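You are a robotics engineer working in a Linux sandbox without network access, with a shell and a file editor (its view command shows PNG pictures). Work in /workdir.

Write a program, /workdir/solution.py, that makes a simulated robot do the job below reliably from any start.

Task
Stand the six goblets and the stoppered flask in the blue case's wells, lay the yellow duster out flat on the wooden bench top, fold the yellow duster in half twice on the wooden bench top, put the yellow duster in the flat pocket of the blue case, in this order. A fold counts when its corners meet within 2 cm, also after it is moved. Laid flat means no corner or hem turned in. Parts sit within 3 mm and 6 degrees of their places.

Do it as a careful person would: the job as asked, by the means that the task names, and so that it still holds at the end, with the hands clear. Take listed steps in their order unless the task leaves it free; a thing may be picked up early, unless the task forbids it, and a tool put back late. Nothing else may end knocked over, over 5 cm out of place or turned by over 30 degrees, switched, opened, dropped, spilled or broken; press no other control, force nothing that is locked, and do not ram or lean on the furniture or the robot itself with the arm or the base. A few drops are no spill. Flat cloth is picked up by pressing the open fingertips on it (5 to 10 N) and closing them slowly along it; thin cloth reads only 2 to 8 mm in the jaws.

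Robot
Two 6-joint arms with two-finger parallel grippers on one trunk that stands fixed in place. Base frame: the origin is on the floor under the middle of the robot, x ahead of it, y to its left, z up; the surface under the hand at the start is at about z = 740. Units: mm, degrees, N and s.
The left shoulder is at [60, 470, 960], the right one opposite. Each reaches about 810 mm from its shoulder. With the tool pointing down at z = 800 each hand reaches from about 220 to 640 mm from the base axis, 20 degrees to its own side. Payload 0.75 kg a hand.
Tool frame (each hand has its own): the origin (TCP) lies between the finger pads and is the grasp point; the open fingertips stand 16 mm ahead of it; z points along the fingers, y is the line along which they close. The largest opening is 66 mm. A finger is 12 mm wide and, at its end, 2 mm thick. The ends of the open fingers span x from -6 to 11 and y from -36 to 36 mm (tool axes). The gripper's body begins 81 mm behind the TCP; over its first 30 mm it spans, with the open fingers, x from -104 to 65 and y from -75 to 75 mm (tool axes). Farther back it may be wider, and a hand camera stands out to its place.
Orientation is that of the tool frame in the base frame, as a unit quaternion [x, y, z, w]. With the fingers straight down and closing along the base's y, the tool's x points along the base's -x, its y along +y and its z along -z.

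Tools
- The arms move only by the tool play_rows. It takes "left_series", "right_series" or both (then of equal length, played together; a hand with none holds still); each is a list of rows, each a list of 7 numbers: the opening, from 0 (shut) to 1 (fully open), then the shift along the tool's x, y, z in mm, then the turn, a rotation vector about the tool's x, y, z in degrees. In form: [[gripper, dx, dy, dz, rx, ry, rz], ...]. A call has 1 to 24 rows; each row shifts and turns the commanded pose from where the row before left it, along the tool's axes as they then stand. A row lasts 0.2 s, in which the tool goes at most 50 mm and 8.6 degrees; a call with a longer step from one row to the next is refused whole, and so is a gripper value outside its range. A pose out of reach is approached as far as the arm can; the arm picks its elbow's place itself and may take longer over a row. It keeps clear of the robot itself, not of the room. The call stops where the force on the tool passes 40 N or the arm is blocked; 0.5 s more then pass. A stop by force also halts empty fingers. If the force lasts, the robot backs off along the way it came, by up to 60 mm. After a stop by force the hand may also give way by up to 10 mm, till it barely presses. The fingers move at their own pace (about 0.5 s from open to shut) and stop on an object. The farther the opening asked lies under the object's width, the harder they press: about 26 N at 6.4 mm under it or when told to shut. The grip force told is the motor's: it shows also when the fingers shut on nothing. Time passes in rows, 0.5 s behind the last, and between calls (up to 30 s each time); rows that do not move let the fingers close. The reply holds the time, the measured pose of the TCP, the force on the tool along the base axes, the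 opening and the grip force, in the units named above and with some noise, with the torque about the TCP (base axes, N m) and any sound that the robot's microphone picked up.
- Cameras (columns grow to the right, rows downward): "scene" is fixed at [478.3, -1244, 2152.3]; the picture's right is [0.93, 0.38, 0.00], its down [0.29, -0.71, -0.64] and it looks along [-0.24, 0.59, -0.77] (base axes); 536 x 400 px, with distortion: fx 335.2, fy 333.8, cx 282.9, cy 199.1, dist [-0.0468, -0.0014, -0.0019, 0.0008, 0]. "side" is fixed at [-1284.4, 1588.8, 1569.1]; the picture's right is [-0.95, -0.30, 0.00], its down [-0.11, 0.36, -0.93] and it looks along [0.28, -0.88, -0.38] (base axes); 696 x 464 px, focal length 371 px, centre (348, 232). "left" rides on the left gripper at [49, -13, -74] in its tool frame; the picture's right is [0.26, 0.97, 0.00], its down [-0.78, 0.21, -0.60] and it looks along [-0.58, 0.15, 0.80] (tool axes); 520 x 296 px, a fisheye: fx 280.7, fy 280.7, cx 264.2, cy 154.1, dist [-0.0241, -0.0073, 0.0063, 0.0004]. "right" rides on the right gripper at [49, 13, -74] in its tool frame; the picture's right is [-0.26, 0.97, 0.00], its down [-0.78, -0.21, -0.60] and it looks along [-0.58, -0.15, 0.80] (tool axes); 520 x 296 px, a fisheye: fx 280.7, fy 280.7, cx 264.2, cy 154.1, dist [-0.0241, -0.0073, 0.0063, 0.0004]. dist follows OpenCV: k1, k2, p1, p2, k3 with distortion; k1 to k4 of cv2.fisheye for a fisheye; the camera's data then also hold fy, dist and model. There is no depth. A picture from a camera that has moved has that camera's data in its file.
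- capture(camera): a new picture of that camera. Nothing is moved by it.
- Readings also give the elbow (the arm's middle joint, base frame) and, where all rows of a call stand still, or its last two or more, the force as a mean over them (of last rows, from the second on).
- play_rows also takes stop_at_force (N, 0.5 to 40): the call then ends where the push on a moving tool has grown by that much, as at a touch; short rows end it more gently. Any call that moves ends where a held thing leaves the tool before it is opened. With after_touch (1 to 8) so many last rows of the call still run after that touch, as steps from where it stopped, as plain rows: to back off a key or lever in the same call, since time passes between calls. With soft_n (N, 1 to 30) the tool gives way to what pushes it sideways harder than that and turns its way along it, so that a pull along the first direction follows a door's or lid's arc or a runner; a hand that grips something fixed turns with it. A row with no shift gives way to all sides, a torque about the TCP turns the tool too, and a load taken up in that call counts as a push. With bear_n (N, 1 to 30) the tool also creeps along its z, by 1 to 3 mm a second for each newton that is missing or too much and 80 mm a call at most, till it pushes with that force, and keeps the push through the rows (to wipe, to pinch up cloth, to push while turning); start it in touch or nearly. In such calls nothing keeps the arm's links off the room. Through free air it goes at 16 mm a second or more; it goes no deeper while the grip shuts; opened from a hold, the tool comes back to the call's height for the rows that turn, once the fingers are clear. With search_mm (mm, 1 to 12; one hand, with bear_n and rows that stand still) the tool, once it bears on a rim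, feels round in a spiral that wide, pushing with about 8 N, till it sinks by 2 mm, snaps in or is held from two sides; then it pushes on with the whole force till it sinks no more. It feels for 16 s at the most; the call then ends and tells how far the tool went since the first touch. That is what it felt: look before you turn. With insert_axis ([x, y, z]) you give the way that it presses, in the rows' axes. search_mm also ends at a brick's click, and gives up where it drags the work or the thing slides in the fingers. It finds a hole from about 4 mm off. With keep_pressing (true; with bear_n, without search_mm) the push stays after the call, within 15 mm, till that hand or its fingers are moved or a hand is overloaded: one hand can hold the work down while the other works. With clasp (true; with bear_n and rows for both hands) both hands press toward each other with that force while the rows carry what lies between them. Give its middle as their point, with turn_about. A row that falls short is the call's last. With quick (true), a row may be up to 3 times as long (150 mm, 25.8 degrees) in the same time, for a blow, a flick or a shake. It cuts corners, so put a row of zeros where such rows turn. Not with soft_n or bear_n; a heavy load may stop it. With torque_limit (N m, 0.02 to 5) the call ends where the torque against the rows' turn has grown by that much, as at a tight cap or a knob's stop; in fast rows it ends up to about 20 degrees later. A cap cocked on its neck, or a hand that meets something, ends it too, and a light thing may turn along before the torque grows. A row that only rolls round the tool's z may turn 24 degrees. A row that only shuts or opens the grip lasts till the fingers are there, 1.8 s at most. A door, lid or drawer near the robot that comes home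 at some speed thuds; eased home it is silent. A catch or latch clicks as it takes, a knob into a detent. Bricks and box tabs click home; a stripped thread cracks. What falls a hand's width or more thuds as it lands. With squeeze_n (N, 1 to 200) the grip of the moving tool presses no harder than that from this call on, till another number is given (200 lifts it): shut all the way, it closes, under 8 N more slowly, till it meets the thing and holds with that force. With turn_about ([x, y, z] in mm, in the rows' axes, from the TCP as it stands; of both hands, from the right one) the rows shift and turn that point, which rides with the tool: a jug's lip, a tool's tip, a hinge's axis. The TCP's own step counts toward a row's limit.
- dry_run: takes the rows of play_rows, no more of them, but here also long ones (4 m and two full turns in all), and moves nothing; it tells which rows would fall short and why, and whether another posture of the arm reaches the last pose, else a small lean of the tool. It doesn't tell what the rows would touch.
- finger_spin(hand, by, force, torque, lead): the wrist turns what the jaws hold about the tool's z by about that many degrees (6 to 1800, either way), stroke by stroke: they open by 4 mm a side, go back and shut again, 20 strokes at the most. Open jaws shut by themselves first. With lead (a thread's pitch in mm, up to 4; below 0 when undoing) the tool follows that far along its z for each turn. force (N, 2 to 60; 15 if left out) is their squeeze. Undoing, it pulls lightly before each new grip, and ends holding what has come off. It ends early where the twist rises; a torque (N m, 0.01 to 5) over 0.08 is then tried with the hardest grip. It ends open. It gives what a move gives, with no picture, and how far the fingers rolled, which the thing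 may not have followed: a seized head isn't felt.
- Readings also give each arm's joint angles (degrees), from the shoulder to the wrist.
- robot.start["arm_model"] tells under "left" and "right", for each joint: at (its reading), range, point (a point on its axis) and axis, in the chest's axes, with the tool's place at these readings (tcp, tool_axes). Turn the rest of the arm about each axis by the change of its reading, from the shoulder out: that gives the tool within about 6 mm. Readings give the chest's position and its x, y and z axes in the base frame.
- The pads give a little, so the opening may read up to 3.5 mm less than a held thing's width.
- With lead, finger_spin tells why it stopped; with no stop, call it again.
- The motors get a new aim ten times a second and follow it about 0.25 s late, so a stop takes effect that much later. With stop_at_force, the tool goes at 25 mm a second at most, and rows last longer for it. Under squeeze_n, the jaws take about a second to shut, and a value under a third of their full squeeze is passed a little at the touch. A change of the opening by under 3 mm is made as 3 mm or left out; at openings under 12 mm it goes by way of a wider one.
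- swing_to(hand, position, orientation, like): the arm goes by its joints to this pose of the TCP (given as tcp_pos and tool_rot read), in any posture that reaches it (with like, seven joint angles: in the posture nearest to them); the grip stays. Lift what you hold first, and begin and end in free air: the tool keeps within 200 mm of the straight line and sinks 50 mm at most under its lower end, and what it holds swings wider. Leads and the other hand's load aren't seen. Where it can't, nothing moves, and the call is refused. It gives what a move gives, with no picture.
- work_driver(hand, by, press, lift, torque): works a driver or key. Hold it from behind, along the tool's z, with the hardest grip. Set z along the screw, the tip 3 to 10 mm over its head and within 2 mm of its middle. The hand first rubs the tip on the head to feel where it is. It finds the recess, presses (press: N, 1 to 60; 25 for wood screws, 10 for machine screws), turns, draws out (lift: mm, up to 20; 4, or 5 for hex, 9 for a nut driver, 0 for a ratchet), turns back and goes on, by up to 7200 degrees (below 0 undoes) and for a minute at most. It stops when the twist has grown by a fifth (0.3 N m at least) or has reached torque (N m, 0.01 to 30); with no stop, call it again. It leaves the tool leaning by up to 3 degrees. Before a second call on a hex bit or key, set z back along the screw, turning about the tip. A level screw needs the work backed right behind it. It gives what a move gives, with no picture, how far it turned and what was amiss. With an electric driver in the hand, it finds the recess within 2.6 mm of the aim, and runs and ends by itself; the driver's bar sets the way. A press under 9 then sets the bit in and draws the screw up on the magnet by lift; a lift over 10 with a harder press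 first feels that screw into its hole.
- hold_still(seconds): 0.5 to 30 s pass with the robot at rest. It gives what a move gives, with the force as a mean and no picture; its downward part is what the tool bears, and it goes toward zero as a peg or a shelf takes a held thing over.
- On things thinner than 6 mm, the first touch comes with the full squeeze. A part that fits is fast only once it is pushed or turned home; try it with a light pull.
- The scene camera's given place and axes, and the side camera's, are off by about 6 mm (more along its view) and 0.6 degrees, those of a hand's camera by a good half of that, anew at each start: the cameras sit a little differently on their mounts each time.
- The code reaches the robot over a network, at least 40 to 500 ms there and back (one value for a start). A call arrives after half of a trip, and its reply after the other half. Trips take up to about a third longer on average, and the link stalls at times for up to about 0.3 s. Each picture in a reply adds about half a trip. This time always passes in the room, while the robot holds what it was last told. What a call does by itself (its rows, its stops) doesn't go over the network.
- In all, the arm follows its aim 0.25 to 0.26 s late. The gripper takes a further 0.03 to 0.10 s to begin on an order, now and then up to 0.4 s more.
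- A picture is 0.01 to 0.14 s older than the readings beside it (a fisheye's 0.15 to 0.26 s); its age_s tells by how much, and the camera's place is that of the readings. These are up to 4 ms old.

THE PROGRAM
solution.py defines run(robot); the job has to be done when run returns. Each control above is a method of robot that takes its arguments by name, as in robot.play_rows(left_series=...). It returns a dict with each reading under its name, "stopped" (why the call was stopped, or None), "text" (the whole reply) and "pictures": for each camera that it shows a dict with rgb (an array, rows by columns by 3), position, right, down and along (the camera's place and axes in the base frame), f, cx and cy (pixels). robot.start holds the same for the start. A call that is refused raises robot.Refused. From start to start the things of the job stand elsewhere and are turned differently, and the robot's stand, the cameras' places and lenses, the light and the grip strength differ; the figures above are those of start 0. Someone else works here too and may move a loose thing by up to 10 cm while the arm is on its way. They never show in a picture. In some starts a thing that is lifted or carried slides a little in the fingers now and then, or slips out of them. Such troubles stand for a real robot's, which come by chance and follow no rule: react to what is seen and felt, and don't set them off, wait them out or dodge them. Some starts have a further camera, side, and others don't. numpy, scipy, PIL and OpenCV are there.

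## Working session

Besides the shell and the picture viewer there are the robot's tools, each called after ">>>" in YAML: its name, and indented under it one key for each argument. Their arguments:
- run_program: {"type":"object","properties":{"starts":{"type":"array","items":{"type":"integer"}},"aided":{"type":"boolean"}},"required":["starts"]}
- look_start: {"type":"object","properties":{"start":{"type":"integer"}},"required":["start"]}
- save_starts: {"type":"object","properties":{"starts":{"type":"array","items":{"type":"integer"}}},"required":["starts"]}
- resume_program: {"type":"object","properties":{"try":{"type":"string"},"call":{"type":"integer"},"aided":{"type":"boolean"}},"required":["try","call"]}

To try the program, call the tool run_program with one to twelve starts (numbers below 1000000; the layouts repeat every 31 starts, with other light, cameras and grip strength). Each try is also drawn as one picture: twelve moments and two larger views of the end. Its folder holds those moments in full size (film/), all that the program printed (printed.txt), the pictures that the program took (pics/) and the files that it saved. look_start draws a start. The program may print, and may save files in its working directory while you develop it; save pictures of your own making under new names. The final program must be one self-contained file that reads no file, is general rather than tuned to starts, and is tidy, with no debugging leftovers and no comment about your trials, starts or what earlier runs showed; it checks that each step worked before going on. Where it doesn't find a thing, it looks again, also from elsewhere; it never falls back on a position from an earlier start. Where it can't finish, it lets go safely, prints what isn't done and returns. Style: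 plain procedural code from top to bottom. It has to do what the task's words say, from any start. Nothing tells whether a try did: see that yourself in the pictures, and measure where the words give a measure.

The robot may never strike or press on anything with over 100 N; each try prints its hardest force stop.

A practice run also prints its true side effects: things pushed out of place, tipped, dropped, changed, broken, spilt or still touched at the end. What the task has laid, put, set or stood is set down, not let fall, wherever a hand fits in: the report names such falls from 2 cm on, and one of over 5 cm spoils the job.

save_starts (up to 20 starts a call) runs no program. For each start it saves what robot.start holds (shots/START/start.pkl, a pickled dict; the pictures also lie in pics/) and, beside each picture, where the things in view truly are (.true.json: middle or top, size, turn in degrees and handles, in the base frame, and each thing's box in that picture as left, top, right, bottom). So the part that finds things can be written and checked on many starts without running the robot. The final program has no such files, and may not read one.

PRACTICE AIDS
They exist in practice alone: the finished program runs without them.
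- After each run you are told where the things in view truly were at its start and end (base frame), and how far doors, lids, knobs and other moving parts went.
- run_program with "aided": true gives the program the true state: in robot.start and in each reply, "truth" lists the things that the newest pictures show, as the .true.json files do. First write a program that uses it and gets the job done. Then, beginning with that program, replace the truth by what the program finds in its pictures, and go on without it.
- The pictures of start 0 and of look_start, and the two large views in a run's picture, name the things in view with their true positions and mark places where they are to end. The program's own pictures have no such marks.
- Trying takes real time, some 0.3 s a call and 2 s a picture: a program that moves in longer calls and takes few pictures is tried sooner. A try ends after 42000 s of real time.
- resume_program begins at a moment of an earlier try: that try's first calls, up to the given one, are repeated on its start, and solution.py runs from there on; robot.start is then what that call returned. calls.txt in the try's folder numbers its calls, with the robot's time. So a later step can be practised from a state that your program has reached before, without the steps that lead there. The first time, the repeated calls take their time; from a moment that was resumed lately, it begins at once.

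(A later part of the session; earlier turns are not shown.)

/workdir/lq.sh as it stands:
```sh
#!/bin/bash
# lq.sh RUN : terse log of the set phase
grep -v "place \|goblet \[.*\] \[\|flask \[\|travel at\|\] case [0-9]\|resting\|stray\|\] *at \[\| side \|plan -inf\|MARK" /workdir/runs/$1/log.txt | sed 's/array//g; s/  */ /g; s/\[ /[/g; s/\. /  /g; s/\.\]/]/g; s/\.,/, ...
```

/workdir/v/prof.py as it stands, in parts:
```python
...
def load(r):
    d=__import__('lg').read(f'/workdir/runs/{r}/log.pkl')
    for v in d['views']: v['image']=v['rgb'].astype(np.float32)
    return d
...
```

>>> run_program:
  starts: [155,156,157,158,159,160,161,162,163,164,165,166]
  aided: true

```text
start 155: the program ran to its end; ended at 803 s after 358 calls; force stops 0; side effects: ss goblet5 on the floor; picture: runs/100_start155/film.png
truly, at the start (base frame, mm): small goblet middle [298.0, -294.0, 782.0], turned -166.0 degrees; small goblet middle [320.0, -360.0, 782.0], turned -90.0 degrees; small goblet middle [403.0, -401.0, 782.0], turned -44.0 degrees; small goblet middle [371.0, -333.0, 782.0], turned 104.0 degrees; small goblet middle [476.0, -309.0, 782.0], turned 21.0 degrees; small goblet middle [460.0, -360.0, 782.0], turned -90.0 degrees; engraved flask middle [555.0, -275.0, 805.0], turned -90.0 degrees; flask stopper middle [586.0, -402.0, 771.0], turned -147.0 degrees; yellow duster middle [487.0, 283.0, 756.0], its own corners [[417.0, 275.0, 741.0], [419.0, 335.0, 764.0], [610.0, 336.0, 741.0], [460.0, 209.0, 745.0]], 25% lying open; wooden bench top top [630.0, 10.0, 740.0], turned 90.0 degrees; flat pocket of the blue case top [384.0, -117.0, 756.0], turned 90.0 degrees; blue presentation case middle [445.0, -117.0, 767.0], turned -90.0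 degrees; goblet set board middle [445.0, -210.0, 753.0], turned -90.0 degrees
truly, at the end (base frame, mm): small goblet middle [501.0, -144.0, 798.0], turned -130.0 degrees; small goblet middle [558.0, -192.0, 798.0], turned -79.0 degrees; small goblet middle [502.0, -48.0, 798.0], turned -56.0 degrees; small goblet middle [501.0, -96.0, 798.0], turned 152.0 degrees; small goblet middle [559.0, -48.0, 798.0], turned -3.0 degrees; small goblet middle [471.0, -681.0, 30.0], turned -106.0 degrees; engraved flask middle [341.0, -370.0, 776.0], turned 79.0 degrees; flask stopper middle [586.0, -402.0, 771.0], turned -147.0 degrees; yellow duster middle [487.0, 283.0, 756.0], its own corners [[417.0, 275.0, 741.0], [419.0, 335.0, 764.0], [610.0, 336.0, 741.0], [460.0, 209.0, 745.0]], 25% lying open; wooden bench top top [630.0, 10.0, 740.0], turned 90.0 degrees; flat pocket of the blue case top [380.0, -120.0, 756.0], turned 90.0 degrees; goblet set leaflet middle [800.0, -202.0, 873.0], turned -97.0 degrees; goblet set board middle [445.0, -210.0, 753.0], turned -90.0 degrees; blue presentation case middle [441.0, -120.0, 767.0], turned -90.0 degrees
k")
                      ^^^^^^^^^^^^^^^^^^^^^^^^^^^^^^
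SystemError: dev clock

start 156: the program ran to its end; ended at 801 s after 409 calls; force stops 0; side effects: none; picture: runs/100_start156/film.png
truly, at the start (base frame, mm): small goblet middle [306.0, -279.0, 782.0], turned 85.0 degrees; small goblet middle [332.0, -335.0, 782.0], turned 36.0 degrees; small goblet middle [401.0, -325.0, 782.0], turned -32.0 degrees; small goblet middle [515.0, -308.0, 782.0], turned -166.0 degrees; small goblet middle [401.0, -255.0, 782.0], turned -5.0 degrees; small goblet middle [467.0, -230.0, 782.0], turned 77.0 degrees; engraved flask middle [555.0, -225.0, 805.0], turned -90.0 degrees; flask stopper middle [560.0, -310.0, 773.0], turned -90.0 degrees; yellow duster middle [497.0, 329.0, 756.0], its own corners [[417.0, 279.0, 741.0], [420.0, 354.0, 750.0], [600.0, 387.0, 741.0], [507.0, 237.0, 747.0]], 28% lying open; wooden bench top top [630.0, 60.0, 740.0], turned 90.0 degrees; flat pocket of the blue case top [384.0, -67.0, 756.0], turned 90.0 degrees; goblet set board middle [445.0, -160.0, 753.0], turned -90.0 degrees; blue presentation case middle [445.0, -67.0, 767.0], turned -90.0 degrees
truly, at the end (base frame, mm): small goblet middle [501.0, -96.0, 798.0], turned 85.0 degrees; small goblet middle [500.0, -143.0, 798.0], turned 12.0 degrees; small goblet middle [557.0, -144.0, 798.0], turned -20.0 degrees; small goblet middle [500.0, 0.0, 798.0], turned -105.0 degrees; small goblet middle [501.0, -47.0, 798.0], turned 20.0 degrees; small goblet middle [560.0, 0.0, 798.0], turned 16.0 degrees; engraved flask middle [559.0, -72.0, 821.0], turned -63.0 degrees; flask stopper middle [559.0, -73.0, 883.0], turned -89.0 degrees; yellow duster middle [497.0, 329.0, 756.0], its own corners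 [[417.0, 279.0, 741.0], [420.0, 354.0, 750.0], [600.0, 387.0, 741.0], [507.0, 237.0, 747.0]], 28% lying open; wooden bench top top [630.0, 60.0, 740.0], turned 90.0 degrees; flat pocket of the blue case top [380.0, -71.0, 756.0], turned 89.0 degrees; goblet set board middle [445.0, -160.0, 753.0], turned -90.0 degrees; blue presentation case middle [440.0, -71.0, 767.0], turned -91.0 degrees
k")
                      ^^^^^^^^^^^^^^^^^^^^^^^^^^^^^^
SystemError: dev clock

start 157: the program ran to its end; ended at 531 s after 292 calls; force stops 0; side effects: none; picture: runs/100_start157/film.png
truly, at the start (base frame, mm): small goblet middle [305.0, -217.0, 782.0], turned -112.0 degrees; small goblet middle [479.0, -200.0, 782.0], turned -168.0 degrees; small goblet middle [372.0, -164.0, 782.0], turned -90.0 degrees; small goblet middle [386.0, -233.0, 782.0], turned 71.0 degrees; small goblet middle [505.0, -263.0, 782.0], turned -132.0 degrees; small goblet middle [431.0, -289.0, 782.0], turned -109.0 degrees; engraved flask middle [569.0, -190.0, 805.0], turned -136.0 degrees; flask stopper middle [563.0, -326.0, 751.0], turned -158.0 degrees; yellow duster middle [532.0, 387.0, 755.0], its own corners [[471.0, 319.0, 741.0], [438.0, 377.0, 758.0], [609.0, 475.0, 741.0], [569.0, 309.0, 748.0]], 31% lying open; wooden bench top top [630.0, 110.0, 740.0], turned 90.0 degrees; flat pocket of the blue case top [385.0, -17.0, 756.0], turned 90.0 degrees; goblet set board middle [445.0, -110.0, 753.0], turned -90.0 degrees; blue presentation case middle [445.0, -17.0, 767.0], turned -90.0 degrees
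truly, at the end (base frame, mm): small goblet middle [500.0, -91.0, 798.0], turned -148.0 degrees; small goblet middle [559.0, 52.0, 798.0], turned -61.0 degrees; small goblet middle [502.0, 53.0, 798.0], turned 6.0 degrees; small goblet middle [500.0, -43.0, 798.0], turned 95.0 degrees; small goblet middle [500.0, 4.0, 798.0], turned -73.0 degrees; small goblet middle [558.0, -92.0, 798.0], turned -98.0 degrees; engraved flask middle [559.0, -20.0, 821.0], turned 124.0 degrees; flask stopper middle [558.0, -20.0, 883.0], turned -112.0 degrees; yellow duster middle [532.0, 387.0, 755.0], its own corners [[471.0, 319.0, 741.0], [438.0, 377.0, 758.0], [609.0, 475.0, 741.0], [569.0, 309.0, 748.0]], 31% lying open; wooden bench top top [630.0, 110.0, 740.0], turned 90.0 degrees; flat pocket of the blue case top [380.0, -19.0, 756.0], turned 90.0 degrees; blue presentation case middle [441.0, -19.0, 767.0], turned -90.0 degrees; goblet set board middle [445.0, -110.0, 753.0], turned -90.0 degrees; goblet set leaflet middle [811.0, -41.0, 873.0], turned -90.0 degrees

start 158: the program ran to its end; ended at 801 s after 366 calls; force stops 0; side effects: ss stopper is still touched; picture: runs/100_start158/film.png
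truly, at the start (base frame, mm): small goblet middle [522.0, -309.0, 782.0], turned 81.0 degrees; small goblet middle [310.0, -241.0, 782.0], turned -147.0 degrees; small goblet middle [375.0, -161.0, 782.0], turned -26.0 degrees; small goblet middle [423.0, -244.0, 782.0], turned -159.0 degrees; small goblet middle [484.0, -172.0, 782.0], turned -30.0 degrees; small goblet middle [450.0, -302.0, 782.0], turned -76.0 degrees; engraved flask middle [555.0, -175.0, 805.0], turned -90.0 degrees; flask stopper middle [511.0, -257.0, 771.0], turned 36.0 degrees; yellow duster middle [518.0, 335.0, 757.0], its own corners [[425.0, 293.0, 741.0], [437.0, 372.0, 741.0], [604.0, 340.0, 741.0], [515.0, 242.0, 741.0]], 29% lying open; wooden bench top top [630.0, 110.0, 740.0], turned 90.0 degrees; flat pocket of the blue case top [384.0, -17.0, 756.0], turned 90.0 degrees; goblet set board middle [445.0, -110.0, 753.0], turned -90.0 degrees; blue presentation case middle [445.0, -17.0, 767.0], turned -90.0 degrees
truly, at the end (base frame, mm): small goblet middle [559.0, -93.0, 798.0], turned 93.0 degrees; small goblet middle [502.0, -93.0, 798.0], turned -90.0 degrees; small goblet middle [502.0, 3.0, 798.0], turned 33.0 degrees; small goblet middle [502.0, 51.0, 798.0], turned -52.0 degrees; small goblet middle [560.0, 52.0, 798.0], turned 78.0 degrees; small goblet middle [501.0, -45.0, 798.0], turned -39.0 degrees; engraved flask middle [559.0, -21.0, 821.0], turned 170.0 degrees; flask stopper middle [558.0, -21.0, 887.0], turned -166.0 degrees; yellow duster middle [518.0, 335.0, 757.0], its own corners [[425.0, 293.0, 741.0], [437.0, 372.0, 741.0], [604.0, 340.0, 741.0], [515.0, 242.0, 741.0]], 29% lying open; wooden bench top top [630.0, 110.0, 740.0], turned 90.0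 degrees; flat pocket of the blue case top [381.0, -21.0, 756.0], turned 90.0 degrees; blue presentation case middle [441.0, -21.0, 767.0], turned -90.0 degrees; goblet set board middle [445.0, -110.0, 753.0], turned -90.0 degrees; goblet set leaflet middle [790.0, -114.0, 873.0], turned -88.0 degrees
k")
                      ^^^^^^^^^^^^^^^^^^^^^^^^^^^^^^
SystemError: dev clock

start 159: the program ran to its end; ended at 801 s after 290 calls; force stops 0; side effects: none; picture: runs/100_start159/film.png
truly, at the start (base frame, mm): small goblet middle [295.0, -262.0, 782.0], turned -166.0 degrees; small goblet middle [303.0, -333.0, 782.0], turned -4.0 degrees; small goblet middle [498.0, -204.0, 782.0], turned -86.0 degrees; small goblet middle [410.0, -313.0, 782.0], turned 13.0 degrees; small goblet middle [443.0, -256.0, 782.0], turned 39.0 degrees; small goblet middle [549.0, -399.0, 756.0], turned -2.0 degrees; engraved flask middle [587.0, -225.0, 805.0], turned 38.0 degrees; flask stopper middle [487.0, -391.0, 751.0], turned 5.0 degrees; yellow duster middle [582.0, 328.0, 755.0], its own corners [[500.0, 244.0, 751.0], [493.0, 325.0, 741.0], [648.0, 371.0, 741.0], [619.0, 240.0, 741.0]], 29% lying open; wooden bench top top [630.0, 60.0, 740.0], turned 90.0 degrees; flat pocket of the blue case top [385.0, -67.0, 756.0], turned 90.0 degrees; goblet set board middle [445.0, -160.0, 753.0], turned -90.0 degrees; blue presentation case middle [445.0, -67.0, 767.0], turned -90.0 degrees
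truly, at the end (base frame, mm): small goblet middle [562.0, -141.0, 798.0], turned -178.0 degrees; small goblet middle [505.0, -93.0, 798.0], turned 21.0 degrees; small goblet middle [562.0, 3.0, 798.0], turned -113.0 degrees; small goblet middle [504.0, -46.0, 798.0], turned 49.0 degrees; small goblet middle [504.0, 3.0, 798.0], turned 28.0 degrees; small goblet middle [505.0, -141.0, 798.0], turned -164.0 degrees; engraved flask middle [525.0, -260.0, 775.0], turned -60.0 degrees; flask stopper middle [487.0, -391.0, 751.0], turned 5.0 degrees; yellow duster middle [582.0, 328.0, 755.0], its own corners [[500.0, 244.0, 751.0], [493.0, 325.0, 741.0], [648.0, 371.0, 741.0], [619.0, 240.0, 741.0]], 29% lying open; wooden bench top top [630.0, 60.0, 740.0], turned 90.0 degrees; flat pocket of the blue case top [384.0, -69.0, 756.0], turned 90.0 degrees; blue presentation case middle [444.0, -69.0, 767.0], turned -90.0 degrees; goblet set board middle [445.0, -160.0, 753.0], turned -90.0 degrees; goblet set leaflet middle [775.0, -148.0, 873.0], turned -89.0 degrees
k")
                      ^^^^^^^^^^^^^^^^^^^^^^^^^^^^^^
SystemError: dev clock

start 160: the program ran to its end; ended at 694 s after 379 calls; force stops 0; side effects: none; picture: runs/100_start160/film.png
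truly, at the start (base frame, mm): small goblet middle [320.0, -175.0, 782.0], turned -90.0 degrees; small goblet middle [544.0, -304.0, 782.0], turned 91.0 degrees; small goblet middle [402.0, -183.0, 782.0], turned 148.0 degrees; small goblet middle [356.0, -273.0, 782.0], turned -117.0 degrees; small goblet middle [473.0, -201.0, 782.0], turned 78.0 degrees; small goblet middle [460.0, -260.0, 782.0], turned -90.0 degrees; engraved flask middle [555.0, -175.0, 805.0], turned -90.0 degrees; flask stopper middle [523.0, -251.0, 771.0], turned -90.0 degrees; yellow duster middle [471.0, 350.0, 756.0], its own corners [[368.0, 333.0, 741.0], [399.0, 370.0, 766.0], [571.0, 409.0, 741.0], [481.0, 261.0, 741.0]], 28% lying open; wooden bench top top [630.0, 110.0, 740.0], turned 90.0 degrees; flat pocket of the blue case top [384.0, -17.0, 756.0], turned 90.0 degrees; goblet set board middle [445.0, -110.0, 753.0], turned -90.0 degrees; blue presentation case middle [445.0, -17.0, 767.0], turned -90.0 degrees
truly, at the end (base frame, mm): small goblet middle [505.0, -88.0, 798.0], turned -127.0 degrees; small goblet middle [506.0, 56.0, 798.0], turned 80.0 degrees; small goblet middle [564.0, 56.0, 798.0], turned -67.0 degrees; small goblet middle [505.0, -40.0, 798.0], turned -140.0 degrees; small goblet middle [505.0, 8.0, 798.0], turned 34.0 degrees; small goblet middle [562.0, -88.0, 798.0], turned -114.0 degrees; engraved flask middle [563.0, -16.0, 821.0], turned -147.0 degrees; flask stopper middle [563.0, -16.0, 883.0], turned -15.0 degrees; yellow duster middle [471.0, 350.0, 756.0], its own corners [[368.0, 333.0, 741.0], [399.0, 370.0, 766.0], [571.0, 409.0, 741.0], [481.0, 261.0, 741.0]], 28% lying open; wooden bench top top [630.0, 110.0, 740.0], turned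 90.0 degrees; flat pocket of the blue case top [384.0, -16.0, 756.0], turned 90.0 degrees; blue presentation case middle [445.0, -16.0, 767.0], turned -90.0 degrees; goblet set leaflet middle [754.0, -104.0, 873.0], turned -89.0 degrees; goblet set board middle [445.0, -110.0, 753.0], turned -90.0 degrees

start 161: the program ran to its end; ended at 636 s after 357 calls; force stops 0; side effects: none; picture: runs/100_start161/film.png
truly, at the start (base frame, mm): small goblet middle [305.0, -215.0, 782.0], turned 35.0 degrees; small goblet middle [434.0, -258.0, 782.0], turned 167.0 degrees; small goblet middle [382.0, -232.0, 782.0], turned -2.0 degrees; small goblet middle [370.0, -295.0, 782.0], turned 82.0 degrees; small goblet middle [491.0, -251.0, 782.0], turned -58.0 degrees; small goblet middle [464.0, -328.0, 782.0], turned 11.0 degrees; engraved flask middle [555.0, -225.0, 805.0], turned -90.0 degrees; flask stopper middle [519.0, -349.0, 771.0], turned 167.0 degrees; yellow duster middle [562.0, 275.0, 756.0], its own corners [[466.0, 251.0, 741.0], [500.0, 303.0, 767.0], [662.0, 293.0, 741.0], [559.0, 191.0, 741.0]], 26% lying open; wooden bench top top [630.0, 60.0, 740.0], turned 90.0 degrees; flat pocket of the blue case top [384.0, -67.0, 756.0], turned 90.0 degrees; goblet set board middle [445.0, -160.0, 753.0], turned -90.0 degrees; blue presentation case middle [445.0, -67.0, 767.0], turned -90.0 degrees
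truly, at the end (base frame, mm): small goblet middle [505.0, -90.0, 798.0], turned 50.0 degrees; small goblet middle [505.0, -42.0, 798.0], turned -151.0 degrees; small goblet middle [505.0, -139.0, 798.0], turned 99.0 degrees; small goblet middle [562.0, -138.0, 798.0], turned 94.0 degrees; small goblet middle [564.0, 5.0, 798.0], turned -10.0 degrees; small goblet middle [506.0, 6.0, 798.0], turned 83.0 degrees; engraved flask middle [562.0, -67.0, 821.0], turned -151.0 degrees; flask stopper middle [562.0, -67.0, 882.0], turned -132.0 degrees; yellow duster middle [562.0, 275.0, 756.0], its own corners [[466.0, 251.0, 741.0], [500.0, 303.0, 767.0], [662.0, 293.0, 741.0], [559.0, 191.0, 741.0]], 26% lying open; wooden bench top top [630.0, 60.0, 740.0], turned 90.0 degrees; flat pocket of the blue case top [384.0, -66.0, 756.0], turned 90.0 degrees; blue presentation case middle [445.0, -66.0, 767.0], turned -90.0 degrees; goblet set board middle [445.0, -160.0, 753.0], turned -90.0 degrees; goblet set leaflet middle [780.0, -170.0, 873.0], turned -90.0 degrees

start 162: the program ran to its end; ended at 711 s after 319 calls; force stops 0; side effects: none; picture: runs/100_start162/film.png
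truly, at the start (base frame, mm): small goblet middle [320.0, -225.0, 782.0], turned -90.0 degrees; small goblet middle [300.0, -315.0, 782.0], turned 123.0 degrees; small goblet middle [395.0, -257.0, 782.0], turned 174.0 degrees; small goblet middle [390.0, -310.0, 782.0], turned -90.0 degrees; small goblet middle [377.0, -401.0, 756.0], turned -178.0 degrees; small goblet middle [478.0, -341.0, 782.0], turned -76.0 degrees; engraved flask middle [555.0, -225.0, 805.0], turned -90.0 degrees; flask stopper middle [514.0, -292.0, 771.0], turned -81.0 degrees; yellow duster middle [554.0, 333.0, 758.0], its own corners [[448.0, 322.0, 741.0], [501.0, 378.0, 746.0], [657.0, 340.0, 741.0], [588.0, 249.0, 741.0]], 26% lying open; wooden bench top top [630.0, 60.0, 740.0], turned 90.0 degrees; flat pocket of the blue case top [384.0, -67.0, 756.0], turned 90.0 degrees; goblet set board middle [445.0, -160.0, 753.0], turned -90.0 degrees; blue presentation case middle [445.0, -67.0, 767.0], turned -90.0 degrees
truly, at the end (base frame, mm): small goblet middle [500.0, -47.0, 798.0], turned -30.0 degrees; small goblet middle [500.0, -95.0, 798.0], turned 159.0 degrees; small goblet middle [500.0, 1.0, 798.0], turned 138.0 degrees; small goblet middle [557.0, -143.0, 798.0], turned -90.0 degrees; small goblet middle [500.0, -144.0, 798.0], turned 47.0 degrees; small goblet middle [558.0, 1.0, 798.0], turned -136.0 degrees; engraved flask middle [672.0, -251.0, 763.0], turned 9.0 degrees; flask stopper middle [514.0, -292.0, 771.0], turned -81.0 degrees; yellow duster middle [554.0, 333.0, 758.0], its own corners [[448.0, 322.0, 741.0], [501.0, 378.0, 746.0], [657.0, 340.0, 741.0], [588.0, 249.0, 741.0]], 26% lying open; wooden bench top top [630.0, 60.0, 740.0], turned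 90.0 degrees; flat pocket of the blue case top [379.0, -71.0, 756.0], turned 90.0 degrees; goblet set board middle [445.0, -160.0, 753.0], turned -90.0 degrees; blue presentation case middle [440.0, -71.0, 767.0], turned -90.0 degrees; goblet set leaflet middle [791.0, -155.0, 873.0], turned -91.0 degrees
e: not all of the goblets, the flask and its stopper could be found and reached

start 163: the program ran to its end; ended at 803 s after 412 calls; force stops 0; side effects: none; picture: runs/100_start163/film.png
truly, at the start (base frame, mm): small goblet middle [339.0, -281.0, 782.0], turned -104.0 degrees; small goblet middle [439.0, -267.0, 782.0], turned 98.0 degrees; small goblet middle [390.0, -225.0, 782.0], turned -90.0 degrees; small goblet middle [380.0, -353.0, 782.0], turned 66.0 degrees; small goblet middle [535.0, -351.0, 782.0], turned 87.0 degrees; small goblet middle [459.0, -333.0, 782.0], turned -135.0 degrees; engraved flask middle [583.0, -266.0, 805.0], turned -72.0 degrees; flask stopper middle [513.0, -280.0, 771.0], turned -83.0 degrees; yellow duster middle [564.0, 307.0, 757.0], its own corners [[491.0, 228.0, 741.0], [487.0, 311.0, 756.0], [638.0, 367.0, 741.0], [567.0, 219.0, 742.0]], 30% lying open; wooden bench top top [630.0, 60.0, 740.0], turned 90.0 degrees; flat pocket of the blue case top [385.0, -67.0, 756.0], turned 90.0 degrees; goblet set board middle [445.0, -160.0, 753.0], turned -90.0 degrees; blue presentation case middle [445.0, -67.0, 767.0], turned -90.0 degrees
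truly, at the end (base frame, mm): small goblet middle [481.0, -119.0, 792.0], turned 14.0 degrees; small goblet middle [502.0, -45.0, 798.0], turned 135.0 degrees; small goblet middle [560.0, 2.0, 798.0], turned 17.0 degrees; small goblet middle [501.0, -94.0, 798.0], turned 110.0 degrees; small goblet middle [502.0, 2.0, 798.0], turned 86.0 degrees; small goblet middle [559.0, -141.0, 798.0], turned -122.0 degrees; engraved flask middle [560.0, -70.0, 821.0], turned -79.0 degrees; flask stopper middle [446.0, -236.0, 771.0], turned -11.0 degrees; yellow duster middle [564.0, 307.0, 757.0], its own corners [[491.0, 228.0, 741.0], [487.0, 311.0, 756.0], [638.0, 367.0, 741.0], [567.0, 219.0, 742.0]], 30% lying open; wooden bench top top [630.0, 60.0, 740.0], turned 90.0 degrees; flat pocket of the blue case top [381.0, -69.0, 756.0], turned 90.0 degrees; goblet set board middle [445.0, -160.0, 753.0], turned -90.0 degrees; blue presentation case middle [441.0, -70.0, 767.0], turned -90.0 degrees; goblet set leaflet middle [778.0, -160.0, 873.0], turned -91.0 degrees
truly, parts that move: brown carton back bottom flap turns from 90 (shut) to 0 (open) degrees: 0 at the start, 0 to 0 on the way, 0 at the end; brown carton back wall turns from 90 (shut) to 0 (open) degrees: 178 at the start, 178 to 178 on the way, 178 at the end; brown carton front bottom flap turns from 90 (shut) to 0 (open) degrees: 0 at the start, 0 to 0 on the way, 0 at the end
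k")
                      ^^^^^^^^^^^^^^^^^^^^^^^^^^^^^^
SystemError: dev clock

start 164: the program ran to its end; ended at 785 s after 392 calls; force stops 0; side effects: none; picture: runs/100_start164/film.png
truly, at the start (base frame, mm): small goblet middle [324.0, -156.0, 782.0], turned 138.0 degrees; small goblet middle [320.0, -260.0, 782.0], turned -90.0 degrees; small goblet middle [405.0, -156.0, 782.0], turned -37.0 degrees; small goblet middle [401.0, -240.0, 782.0], turned -93.0 degrees; small goblet middle [475.0, -166.0, 782.0], turned 5.0 degrees; small goblet middle [460.0, -260.0, 782.0], turned -90.0 degrees; engraved flask middle [555.0, -175.0, 805.0], turned -90.0 degrees; flask stopper middle [559.0, -229.0, 771.0], turned 105.0 degrees; yellow duster middle [578.0, 420.0, 755.0], its own corners [[518.0, 352.0, 741.0], [495.0, 411.0, 768.0], [646.0, 511.0, 741.0], [614.0, 341.0, 752.0]], 28% lying open; wooden bench top top [630.0, 110.0, 740.0], turned 90.0 degrees; flat pocket of the blue case top [384.0, -17.0, 756.0], turned 90.0 degrees; goblet set board middle [445.0, -110.0, 753.0], turned -90.0 degrees; blue presentation case middle [445.0, -17.0, 767.0], turned -90.0 degrees
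truly, at the end (base frame, mm): small goblet middle [501.0, 5.0, 798.0], turned 102.0 degrees; small goblet middle [500.0, -91.0, 798.0], turned -127.0 degrees; small goblet middle [559.0, 52.0, 798.0], turned 82.0 degrees; small goblet middle [500.0, -43.0, 798.0], turned -67.0 degrees; small goblet middle [501.0, 53.0, 798.0], turned -19.0 degrees; small goblet middle [557.0, -92.0, 798.0], turned -67.0 degrees; engraved flask middle [558.0, -21.0, 821.0], turned 1.0 degrees; flask stopper middle [558.0, -21.0, 884.0], turned 57.0 degrees; yellow duster middle [578.0, 420.0, 755.0], its own corners [[518.0, 352.0, 741.0], [495.0, 411.0, 768.0], [646.0, 511.0, 741.0], [614.0, 341.0, 752.0]], 28% lying open; wooden bench top top [630.0, 110.0, 740.0], turned 90.0 degrees; flat pocket of the blue case top [380.0, -19.0, 756.0], turned 89.0 degrees; blue presentation case middle [440.0, -19.0, 767.0], turned -91.0 degrees; goblet set board middle [445.0, -110.0, 753.0], turned -90.0 degrees; goblet set leaflet middle [781.0, -127.0, 873.0], turned -93.0 degrees; brown carton back bottom flap middle [611.0, 25.0, 482.0], turned to 0.0 degrees (shut 90.0, open 0.0)
truly, parts that move: brown carton back bottom flap turns from 90 (shut) to 0 (open) degrees: 0 at the start, 0 to 0 on the way, 0 at the end; brown carton front bottom flap turns from 90 (shut) to 0 (open) degrees: 0 at the start, 0 to 0 on the way, 0 at the end

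start 165: the program ran to its end; ended at 805 s after 371 calls; force stops 0; side effects: none; picture: runs/100_start165/film.png
truly, at the start (base frame, mm): small goblet middle [320.0, -225.0, 782.0], turned -90.0 degrees; small goblet middle [447.0, -221.0, 782.0], turned 29.0 degrees; small goblet middle [394.0, -347.0, 782.0], turned 39.0 degrees; small goblet middle [350.0, -282.0, 782.0], turned -166.0 degrees; small goblet middle [458.0, -311.0, 782.0], turned 89.0 degrees; small goblet middle [585.0, -356.0, 782.0], turned 30.0 degrees; engraved flask middle [550.0, -210.0, 805.0], turned 12.0 degrees; flask stopper middle [343.0, -353.0, 771.0], turned 18.0 degrees; yellow duster middle [537.0, 264.0, 760.0], its own corners [[469.0, 244.0, 741.0], [479.0, 316.0, 743.0], [641.0, 262.0, 741.0], [564.0, 185.0, 741.0]], 22% lying open; wooden bench top top [630.0, 60.0, 740.0], turned 90.0 degrees; flat pocket of the blue case top [385.0, -67.0, 756.0], turned 90.0 degrees; goblet set board middle [445.0, -160.0, 753.0], turned -90.0 degrees; blue presentation case middle [445.0, -67.0, 767.0], turned -90.0 degrees
truly, at the end (base frame, mm): small goblet middle [503.0, -93.0, 798.0], turned -91.0 degrees; small goblet middle [561.0, 3.0, 798.0], turned -33.0 degrees; small goblet middle [536.0, -148.0, 796.0], turned 130.0 degrees; small goblet middle [502.0, -140.0, 799.0], turned 158.0 degrees; small goblet middle [503.0, -45.0, 798.0], turned 124.0 degrees; small goblet middle [503.0, 3.0, 798.0], turned 41.0 degrees; engraved flask middle [561.0, -70.0, 821.0], turned 143.0 degrees; flask stopper middle [560.0, -70.0, 883.0], turned -65.0 degrees; yellow duster middle [537.0, 264.0, 760.0], its own corners [[469.0, 244.0, 741.0],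 [479.0, 316.0, 743.0], [641.0, 262.0, 741.0], [564.0, 185.0, 741.0]], 22% lying open; wooden bench top top [630.0, 60.0, 740.0], turned 90.0 degrees; flat pocket of the blue case top [382.0, -69.0, 756.0], turned 90.0 degrees; blue presentation case middle [443.0, -69.0, 767.0], turned -90.0 degrees; goblet set board middle [445.0, -160.0, 753.0], turned -90.0 degrees; goblet set leaflet middle [789.0, -168.0, 873.0], turned -93.0 degrees
k")
                      ^^^^^^^^^^^^^^^^^^^^^^^^^^^^^^
SystemError: dev clock

start 166: the program ran to its end; ended at 806 s after 381 calls; force stops 0; side effects: ss goblet1 is still touched; picture: runs/100_start166/film.png
truly, at the start (base frame, mm): small goblet middle [369.0, -166.0, 782.0], turned 38.0 degrees; small goblet middle [308.0, -244.0, 782.0], turned -18.0 degrees; small goblet middle [430.0, -171.0, 782.0], turned -21.0 degrees; small goblet middle [376.0, -237.0, 782.0], turned -35.0 degrees; small goblet middle [446.0, -283.0, 782.0], turned 16.0 degrees; small goblet middle [453.0, -224.0, 782.0], turned -4.0 degrees; engraved flask middle [535.0, -197.0, 805.0], turned 179.0 degrees; flask stopper middle [560.0, -303.0, 771.0], turned 22.0 degrees; yellow duster middle [557.0, 317.0, 754.0], its own corners [[506.0, 251.0, 741.0], [473.0, 311.0, 758.0], [634.0, 384.0, 741.0], [582.0, 237.0, 741.0]], 27% lying open; wooden bench top top [630.0, 110.0, 740.0], turned 90.0 degrees; flat pocket of the blue case top [385.0, -17.0, 756.0], turned 90.0 degrees; goblet set board middle [445.0, -110.0, 753.0], turned -90.0 degrees; blue presentation case middle [445.0, -17.0, 767.0], turned -90.0 degrees; goblet set leaflet middle [794.0, -109.0, 873.0], turned -96.0 degrees
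truly, at the end (base frame, mm): small goblet middle [500.0, 4.0, 798.0], turned 94.0 degrees; small goblet middle [501.0, -44.0, 798.0], turned -133.0 degrees; small goblet middle [502.0, 52.0, 798.0], turned 51.0 degrees; small goblet middle [495.0, -131.0, 781.0], turned -28.0 degrees; small goblet middle [558.0, -92.0, 798.0], turned 16.0 degrees; small goblet middle [560.0, 52.0, 798.0], turned 116.0 degrees; engraved flask middle [448.0, -167.0, 805.0], turned 135.0 degrees; yellow duster middle [557.0, 317.0, 754.0], its own corners [[506.0, 251.0, 741.0], [473.0, 311.0, 758.0], [634.0, 384.0, 741.0], [582.0, 237.0, 741.0]], 27% lying open; wooden bench top top [630.0, 110.0, 740.0], turned 90.0 degrees; flat pocket of the blue case top [380.0, -19.0, 756.0], turned 89.0 degrees; blue presentation case middle [441.0, -19.0, 767.0], turned -91.0 degrees; goblet set board middle [445.0, -110.0, 753.0], turned -90.0 degrees; goblet set leaflet middle [794.0, -109.0, 873.0], turned -96.0 degrees; brown carton back bottom flap middle [611.0, 25.0, 482.0], turned to 0.0 degrees (shut 90.0, open 0.0); brown carton front bottom flap middle [611.0, 195.0, 472.0], turned to 0.0 degrees (shut 90.0, open 0.0)
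truly, parts that move: brown carton back bottom flap turns from 90 (shut) to 0 (open) degrees: 0 at the start, 0 to 0 on the way, 0 at the end; brown carton front bottom flap turns from 90 (shut) to 0 (open) degrees: 0 at the start, 0 to 0 on the way, 0 at the end; brown carton left bottom flap turns from 90 (shut) to 0 (open) degrees: 0 at the start, 0 to 0 on the way, 0 at the end
k")
                      ^^^^^^^^^^^^^^^^^^^^^^^^^^^^^^
SystemError: dev clock
```

```bash
cd /workdir; for s in 155 156 157 158 159 160 161 162 163 164 165 166; do echo "== $s"; grep -h "DROPPED\|left the tool\|SET DONE\|trouble\|real time" runs/100_start$s/log.txt | sed 's/stopped: stopped in//; s/; the commanded.*//; s/\.0//g' | cut -c1-130; done
```

```text
== 155
[239 509s] DROPPED at [ 551. -240.  845.] [([647, -254, 765], 105, -85)]
[358 802s] real time 1411 MB 164 cpu 284
== 156
[166 264s] DROPPED at [ 540. -215.  824.] [([667, -190, 764], 89, 24)]
[409 800s] real time 1511 MB 158 cpu 307
== 157
[142 263s]  row 5 (right hand): the held thing left the tool
[186 347s] DROPPED at [ 556. -157.  803.] [([560, -154, 805], 0, 123)]
[292 530s] SET DONE
[292 530s] real time 594 MB 145 cpu 57
== 158
[183 404s] DROPPED at [ 523. -139.  828.] [([529, -220, 776], 89, 168)]
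[366 800s] real time 1042 MB 159 cpu 123
== 159
[186 425s] DROPPED at [ 576. -178.  844.] [([525, -260, 775], 96, -60)]
[290 800s] real time 1490 MB 162 cpu 359
== 160
[78 138s]  row 5 (right hand): the held thing left the tool
[186 327s] DROPPED at [ 552. -162.  802.] [([546, -129, 808], 34, -176)]
[379 694s] SET DONE
[379 694s] real time 971 MB 160 cpu 117
== 161
[181 320s] DROPPED at [ 545. -181.  847.] [([513, -293, 775], 96, -32)]
[357 636s] SET DONE
[357 636s] real time 998 MB 157 cpu 147
== 162
[165 340s] DROPPED at [ 543. -205.  817.] [([672, -251, 763], 96, 9)]
[319 711s] real time 1108 MB 159 cpu 185
== 163
[205 333s] DROPPED at [ 558. -243.  827.] [([476, -216, 784], 80, -176)]
[412 803s] real time 1478 MB 167 cpu 310
== 164
[165 300s] DROPPED at [ 535. -156.  836.] [([660, -144, 764], 89, -23)]
[392 785s] SET DONE
[392 785s] real time 1341 MB 161 cpu 238
== 165
[168 270s] DROPPED at [ 545. -139.  846.] [([491, -290, 776], 89, 164)]
[371 805s] real time 1768 MB 164 cpu 549
== 166
[180 352s] DROPPED at [ 529. -146.  849.] [([482, -225, 776], 89, 143)]
[381 806s] real time 1273 MB 157 cpu 192
```

```bash
cd /workdir && f(){ echo "== $1"; sed -n '/DROPPED/,$p' runs/100_start$1/log.txt | grep -v "place \|goblet \[.*\] \[\|\]   flask \[\|\]  flask \[\|travel at\|\] case [0-9]\|resting\|stray\|\] *at \[\| side \|plan -inf\|MARK\|press\|DROPPED\|File\|real time" | sed 's/array//g; s/  */ /g; s/\[ /[/g; s/\. / /g; s/\.\]/]/g; s/\.,/,/g; s/  */ /g' | cut -c1-112; }; f 156; f 159; f 163; f 166
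```

```text
== 156
[266 546s] plan 6.3 ['flask', (([656, -179, 769]), -61, 25), (([432, -305, 781]), 24, 5)]
[269 570s] take flask [6.1 5.4 -3.9 -3.5 -1.6 -5.3] 0.64
[272 574s] shut 48.3 [0 -1 -0.6 -0.1 -0 0.2]
[274 579s] held [1.3 0.7 0.4 -0.5 0.9 -0.7] 0.69
[276 581s] held [0 0 0.1 -0 0 -0.1] 0.75
[277 583s] down [-0.2 0.4 -0.9] [2.3 -0.2 7.2] 48.3
[318 667s] plan 19.1 ['flask', (([434, -307, 778]), 24, 42), (([356, -234, 797]), -180, 45)]
[321 673s] take flask [-0.7 -0.3 -1.9 0.2 -0.4 0.1] 0.7
[324 677s] shut 48.8 [0.3 -0.4 -1 0.3 -0.2 -0.4]
[327 684s] held [0.1 0.2 0.1 0.4 -1.8 -0 ] 0.76
[329 685s] held [0.4 0.1 0.4 -0 -1.2 0 ] 0.87
[330 688s] down [2.5 -0.4 0.1] [-13.4 -6.6 8.3] 48.8
[363 736s] plan 21.3 ['flask', (([360, -234, 859]), 36, 20), (([559, -67, 875]), 36, 20)]
[366 740s] take flask [-0.3 0.5 0.6 0.1 -0.1 0 ] 0.85
[369 744s] shut 21.5 [-0.6 -1.8 -1.5 -0.4 0.3 0.3]
[371 750s] held [0.1 1.1 1 0.8 -0.1 0 ] 0.71
[373 751s] held [0.1 0.2 -0 0.1 -0 0 ] 0.73
[374 754s] down [0.2 0.2 0.5] [-5.5 -5 5.8] 21.3
[385 768s] plan 4.1 ['stopper', (([560, -305, 786]), 24, 20), (([557, -68, 895]), 36, 20)]
[388 773s] take stopper [-0.5 -0.3 -0 -0 -0 0 ] 0.98
[391 777s] shut 20.5 [0 0.3 -0.5 0.1 0.1 0.2]
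[393 781s] held [-0.2 -0.4 -0.2 -0.3 0.4 -0 ] 0.98
[395 782s] held [-0.1 -0 0 -0.1 0.3 -0 ] 0.89
[396 785s] down [-2.9 -0 4.5] [13.1 10.3 12.6] 20.5
== 159
== 163
[224 373s] roll free [492 -141 799] 14.5 0.7 [-23 -16 0]
[277 531s] plan 19.3 ['flask', (([477, -229, 789]), -66, 30), (([384, -294, 793]), 36, 45)]
[280 567s] take flask [-0.8 0.2 -0.1 -1.3 -0.5 -1 ] 0.83
[283 572s] shut 47.7 [0 -0 -0.6 0 0.1 -0.1]
[285 577s] held [-0.9 0.8 0.7 1.4 -1.6 0 ] 0.87
[287 578s] held [-0.3 -0.4 -0 -0.2 0.2 0 ] 0.88
[288 581s] down [-0.3 0.1 0.3] [-13.6 -8.5 10 ] 47.7
[299 600s] plan -21.9 ['goblet', (([387, -285, 771]), -127, 50), (([371, -245, 772]), 12, 40)]
[302 606s] take goblet [-0.9 -0.4 0.4 0 0 0 ] 0.08
[321 642s] plan -4.4 ['goblet', (([492, -138, 798]), -48, 12), (([496, -147, 823]), 84, 90)]
[324 648s] take goblet [-2.1 -2.9 -0.2 -0.3 -0.5 1.9] 0.25
[342 682s] plan 21.0 ['flask', (([381, -297, 859]), 0, 20), (([556, -69, 875]), 36, 20)]
[345 686s] take flask [0.5 0.2 0.6 -0.1 0.1 0 ] 0.74
[348 690s] shut 21.5 [-1.3 0.7 1.5 -0.1 -0.1 0.2]
[350 696s] held [-0.3 0.2 0.8 0.4 -1 -0 ] 0.71
[352 697s] held [-1.1 -0.4 0.2 -0 0.4 0 ] 0.79
[353 700s] down [-1.3 0.7 0.7] [11 9.4 11.2] 21.3
[364 722s] plan 13.5 ['stopper', (([506, -281, 784]), -12, 20), (([554, -71, 895]), 36, 20)]
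[367 726s] take stopper [1.5 1 -0.1 0 0 0 ] 0.64
[369 729s] shut 20.1 [1.3 -0.4 -0.1 0.1 -0 -0.2]
[371 733s] held [-0.9 0.3 0.4 -0.3 0.4 0 ] 0.89
[373 735s] held [0.2 0.2 0.2 0.7 -0.9 -0 ] 0.74
[375 736s] held [0.5 0.2 0.8 1.2 -2.5 0 ] 0.72
[377 741s] slid? 0.15 [3 3 -1 5 -5 0] 0.18
[377 741s] held [0 0 0 0 0 0] 0.15
[378 746s] stopped: stopped in row 7 (right hand): the force on the tool changed by as much as was asked; the co
[390 768s] plan 11.6 ['stopper', (([441, -237, 784]), 84, 25), (([554, -71, 895]), 72, 25)]
[393 774s] take stopper [-1.9 -4 20.3 -107.1 -76.7 -63.8] 0.62
[394 775s] plan -2.1 ['stopper', (([447, -220, 773]), -110, 39), (([556, -82, 881]), -84, 80)]
[404 789s] plan 11.8 ['stopper', (([432, -231, 787]), -207, 16), (([554, -71, 895]), 72, 25)]
[407 794s] take stopper [-9 4.6 -10.2 54.7 -12.9 -144.7] 0.91
[408 795s] plan 11.5 ['stopper', (([440, -235, 784]), -12, 25), (([554, -71, 895]), 72, 25)]
== 166
[220 453s] plan 17.5 ['flask', (([464, -261, 785]), 53, 48), (([363, -188, 842]), 48, 40)]
[223 460s] take flask [-1.1 -0.7 1.6 1.3 -1 0 ] 0.6
[226 465s] shut 19.7 [1.2 1.5 1.2 -0 -0.5 0.1]
[228 470s] held [-1.8 -1.5 -0.8 -0.4 0.5 0 ] 0.88
[230 472s] held [-0.4 -0 -0.1 -0 0.2 0 ] 0.9
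[231 476s] down [-1.2 0.7 0.3] [4 2.4 9.4] 19.7
[263 543s] plan 19.7 ['flask', (([361, -194, 860]), 0, 30), (([566, -28, 875]), 36, 30)]
[266 547s] take flask [-3.6 0.1 -0.3 0.1 0 -0 ] 0.2
[296 612s] plan 19.7 ['flask', (([360, -193, 860]), 84, 30), (([566, -28, 875]), 36, 30)]
[299 617s] take flask [0 -0.2 0.5 0.2 -0.2 -0 ] 0.81
[301 621s] shut 21.4 [0.6 0.9 -1.1 0 -0.3 0.1]
[303 627s] held [0.8 0.6 1.8 0.7 -1.3 -0 ] 0.84
[305 629s] held [-0.8 -0.1 0 -0 0.3 0 ] 0.87
[306 634s] down [-5.8 -0.6 12.5] [-9.8 -9 11.1] 21.4
[308 635s] held [-2.9 -2.4 -0.6 -1.6 2.1 0 ] 0.89
[309 640s] down [-1.6 -0.5 1 ] [-0.7 0.1 7.4] 21.3
[320 661s] plan 11.8 ['stopper', (([561, -313, 784]), 60, 30), (([563, -30, 895]), 36, 30)]
[323 667s] take stopper [0.1 0 -0.5 0.1 -0 0 ] 0.91
[325 671s] shut 20.3 [0.7 0.3 -1 -0.2 -0.1 0.3]
[327 675s] held [-0.3 0 0.3 0.4 0.3 -0 ] 0.87
[329 677s] held [-0.3 -0.1 0.2 -0.1 -0.1 -0 ] 0.87
[330 681s] down [-5.6 1.2 11.6] [6.8 5.5 13.4] 20.5
[332 682s] slid? 0.48 [-14 -11 8 -27 36 -1] 0.58
[332 682s] held [-0.4 -1.2 0.8 -2.3 -0.1 0 ] 0.48
[333 688s] down [-8.6 13.8 10.4] [2.7 0.7 9.9] 20.3
[335 689s] held [-1.6 -2.4 0.3 -3.8 2.9 0 ] 0.58
[336 693s] down [-8.7 1.8 14.1] [7.2 5.5 12.4] 20.3
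[339 700s] slid? 0.08 [-6 10 15 39 22 -1] 0.29
[339 700s] held [0 0 0 0 0 0] 0.08
[340 705s] stopped: stopped in row 4 (right hand): the force on the tool changed by as much as was asked; the co
[370 775s] plan 1.6 ['goblet', (([443, -73, 778]), -161, 29), (([501, -52, 824]), 12, 80)]
[373 781s] take goblet [0.5 -0.3 -0.4 0.1 -0.2 -0.7] 0.55
[375 786s] shut 32.2 [-0 -0.1 -0.7 0.2 -0 -0.2]
[378 797s] held [0.5 -2.3 0.9 -2.1 -0.7 0 ] 0.54
[380 799s] slid? 0.43 [6 1 -0 -0 -9 -1] 0.46
[380 799s] held [0.6 -0.1 0 -0.2 -0.5 0 ] 0.43
[381 806s] down [0.4 0.8 -0.3] [-6.4 -10 10.2] 31.8
```

```bash
cd /workdir && cat > v/mv.py <<'EOF'
# moves of set things from truth
import pickle,sys,numpy as np
L=pickle.load(open('/workdir/runs/%s/log.pkl'%sys.argv[1],'rb')); last={}
for n,name,k,text,tr in L['calls'][int(sys.argv[2]):int(sys.argv[3])]:
    for t in tr or []:
        if t['name'] in('engraved flask','flask stopper','small goblet'):
            c=np.array(t['centre']); key=t['name'][-6:]
            known=last.setdefault(key,[])
            if not any(np.linalg.norm(c-p)<4 for p in known):
                if len(known)>=(6 if key=='goblet' else 0): print(n,key,c.astype(int).tolist(),t.get('tilt'),end=' | ')
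                known.append(c)
print()
EOF
python3 v/mv.py 100_start166 180 345; python3 v/mv.py 100_start163 200 385; python3 v/mv.py 100_start165 160 385; grep "stray" runs/100_start159/log.txt | head -12 | sed 's/array//' | cut -c1-110; grep "^\[3[01][0-9] " runs/100_start166/log.txt | grep "case\|side\|place (118, 0)" | cut -c1-130
```

```text
181  flask [482, -225, 776] 89 | 181 topper [560, -303, 771] 0 | 227  flask [354, -188, 852] 1 | 229  flask [355, -188, 829] 0 | 231  flask [356, -189, 806] 0 | 302  flask [558, -25, 871] 9 | 304  flask [557, -25, 846] 7 | 306  flask [562, -18, 833] 2 | 309  flask [561, -20, 822] 2 | 326 topper [560, -21, 926] 0 | 328 topper [561, -23, 908] 1 | 330 topper [564, -20, 895] 2 | 331  flask [557, -23, 837] 1 | 331 topper [559, -22, 903] 4 | 333  flask [565, -24, 829] 11 | 333 topper [575, -28, 893] 3 | 334  flask [550, -18, 838] 11 | 336  flask [558, -11, 834] 13 | 336 topper [569, -17, 897] 5 | 338 goblet [463, -57, 782] 107 | 338 goblet [492, -130, 781] 120 | 338  flask [443, -170, 805] 0 | 338 topper [443, -171, 867] 4 | 340  flask [448, -166, 805] 0 | 340 topper [447, -167, 867] 4 | 
201  flask [583, -267, 806] 0 | 201 topper [513, -280, 771] 0 | 202  flask [571, -262, 872] 24 | 203 goblet [481, -119, 792] 70 | 203  flask [479, -215, 784] 80 | 284  flask [381, -300, 853] 3 | 286  flask [382, -299, 831] 1 | 288  flask [384, -298, 805] 0 | 349  flask [554, -74, 866] 9 | 351  flask [555, -73, 846] 8 | 353  flask [561, -70, 822] 1 | 370 topper [558, -72, 928] 0 | 372 topper [558, -72, 896] 1 | 374 topper [558, -72, 904] 1 | 376 topper [445, -236, 818] 3 | 378 topper [447, -235, 772] 3 | 
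161  flask [550, -210, 805] 0 | 161 topper [343, -353, 771] 0 | 165  flask [550, -165, 891] 24 | 166 goblet [536, -148, 796] 84 | 166  flask [499, -295, 776] 93 | 167  flask [491, -290, 776] 89 | 233  flask [380, -241, 855] 12 | 235  flask [376, -242, 830] 11 | 237  flask [377, -242, 808] 10 | 238  flask [368, -251, 805] 0 | 278  flask [557, -75, 866] 9 | 280  flask [557, -73, 844] 8 | 282  flask [561, -70, 822] 0 | 309 topper [560, -68, 931] 2 | 311 topper [562, -71, 904] 0 | 313 topper [562, -68, 887] 1 | 316 topper [559, -71, 883] 5 | 
[216 483s]   stray flask [ 526. -259.  766.] (([ 544., -258.,  777.]), 92, 13) 0.15
[216 483s]   stray flask [ 574. -245.  790.] (([ 584., -245.,  775.]), 99, 9) 0.17
[216 483s]   stray flask [689. -40. 766.] (([703., -53., 765.]), 90, -15) 0.08
[216 483s]   stray flask [682.  34. 766.] (([675.,  25., 774.]), 93, -152) 0.06
[216 483s]   stray flask [ 685. -312.  778.] (([ 694., -287.,  778.]), 116, 81) 0.12
[216 483s]   stray flask [ 683. -118.  778.] (([699., -92., 769.]), 92, 52) 0.34
[216 483s]   stray flask [ 684. -216.  778.] (([ 698., -223.,  775.]), 112, -86) 0.15
[222 522s]   stray flask [ 688. -106.  769.] (([697., -88., 767.]), 88, 68) 0.33
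[243 589s]   stray flask [686.  40. 766.] (([677.,  36., 774.]), 92, -166) 0.08
[243 589s]   stray flask [ 530. -259.  766.] (([ 538., -259.,  783.]), 82, 27) 0.22
[243 589s]   stray flask [ 572. -245.  790.] (([ 583., -246.,  775.]), 100, 8) 0.16
[243 589s]   stray flask [ 686. -220.  778.] (([ 694., -229.,  779.]), 113, -103) 0.14
[303 627s] case 109 fits 0 moved [-4.4 -2.5 -0.6] camera [0. 0. 0. 0. 0. 0.]
[305 629s] case 110 fits 0 moved [-4.4 -2.5 -0.6] camera [0. 0. 0. 0. 0. 0.]
[305 629s]  side 225 aim [0. 0. 0.] (0, 0, 0)
[308 635s] case 111 fits 0 moved [-4.4 -2.5 -0.6] camera [0. 0. 0. 0. 0. 0.]
[308 635s]  side 225 aim [ 0. -0.  0.] (0, 0, 0)
[313 646s] case 112 fits 87 moved [-4.2 -2.5 -0.6] camera [-0.  -0.   0.4 -0.  -0.  -0. ]
[315 648s] case 113 fits 111 moved [-4.2 -2.5 -0.6] camera [ 0.  -0.   0.2  0.  -0.   0. ]
[317 652s] case 114 fits 148 moved [-4.2 -2.5 -0.6] camera [ 0.   0.2 -0.  -0.   0.   0.1]
[319 655s] case 115 fits 75 moved [-4.2 -2.6 -0.6] camera [ 0.   0.1 -0.   0.  -0.  -0. ]
[319 655s]   place (118, 0) 0.64/0.36 [ 0.5 -0.1  0.2 -0.4  0.5  0. ] 0.5,1
```

```bash
cd /workdir && ./lq.sh 100_start155 120 | sed -n '1,/DROPPED/p' | grep -v "held\|shut" | tail -22; python3 v/mv.py 100_start155 20 239 | tr '|' '\n' | grep -v " [0-9]\{1,2\} $" | tr '\n' '|'; echo; grep "^\[37[0-6] " runs/100_start163/log.txt | sed 's/  */ /g' | cut -c1-120
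```

```text
[15 21s] view 5 right fits 250 off [0.5 0.7 0.2 -0.1 -0 -0.1]
[17 23s] view 6 right fits 301 off [0.5 -0 0 0 0.1 0.1]
[26 41s] plan 20.0 ['goblet', (([472, -299, 805]), 72, 25), (([557, -34, 821]), 48, 25)]
[29 48s] take goblet [-0.8 0.5 0.7 -0.1 0.1 -0 ] 0.92
[36 62s] down [-0.5 0.2 -0 ] [-16.6 -14.3 1.8] 31.9
[47 84s] plan 21.1 ['goblet', (([458, -350, 805]), 48, 15), (([498, -36, 821]), 48, 15)]
[50 91s] take goblet [0 0 0 0 0 0] 0.0
[86 166s] plan 20.3 ['goblet', (([401, -392, 805]), 60, 15), (([499, -36, 821]), 48, 15)]
[89 173s] take goblet [0.2 0.5 0.1 0.2 -0.1 0 ] 0.88
[96 187s] down [-0.8 -0.9 0.1] [-17.4 -16.9 4 ] 31.9
[134 261s] plan 2.0 ['goblet', (([370, -325, 804]), 24, 5), (([498, -83, 820]), 72, 5)]
[137 267s] take goblet [0.7 0.1 -0.1 0 -0.5 -0 ] 0.89
[144 281s] down [-0.4 -0.3 0.1] [-17 -14.1 0.4] 31.9
[155 313s] plan 22.3 ['goblet', (([319, -353, 804]), 24, 0), (([557, -181, 820]), 36, 0)]
[158 318s] take goblet [0.3 -0.6 0.1 -0.4 -0.2 0 ] 0.78
[166 333s] down [0.8 -0.8 -2.5] [-20.5 -12 -0.5] 31.9
[177 364s] plan 2.0 ['goblet', (([296, -287, 804]), 36, 0), (([496, -133, 820]), 72, 0)]
[180 370s] take goblet [-0.5 -0.1 0.4 0 0.1 -0 ] 0.72
[188 385s] down [-0.4 -0.6 0.1] [-12.1 -9.5 4.2] 31.9
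[208 431s] plan 22.9 ['flask', (([553, -266, 859]), 24, 15), (([554, -111, 875]), 36, 15)]
[229 494s] plan 22.9 ['flask', (([553, -266, 859]), 24, 15), (([553, -111, 875]), 36, 15)]
[239 509s] DROPPED at [551 -240 845] [([647.0, -254.0, 765.0], 105, -85.0)]
 50 goblet [472, -623, 702] 133 | 51 goblet [471, -681, 30] 180 | 237  flask [645, -257, 766] 105 | |
[371 733s] held [-0.9 0.3 0.4 -0.3 0.4 0. ] 0.89
[371 733s] flask [ 0.8 1.3 -0.1 -0.1 0.3 -0. ] 0.95
[373 735s] held [ 0.2 0.2 0.2 0.7 -0.9 -0. ] 0.74
[373 735s] flask [-0.3 0.1 0.2 0. -0. 0. ] 0.77
[375 736s] held [ 0.5 0.2 0.8 1.2 -2.5 0. ] 0.72
[375 736s] flask [ 1.2 0.8 0.6 -0.3 0.2 0. ] 0.74
[375 736s] travel at 956 sag 20 rows 3 8 9
```

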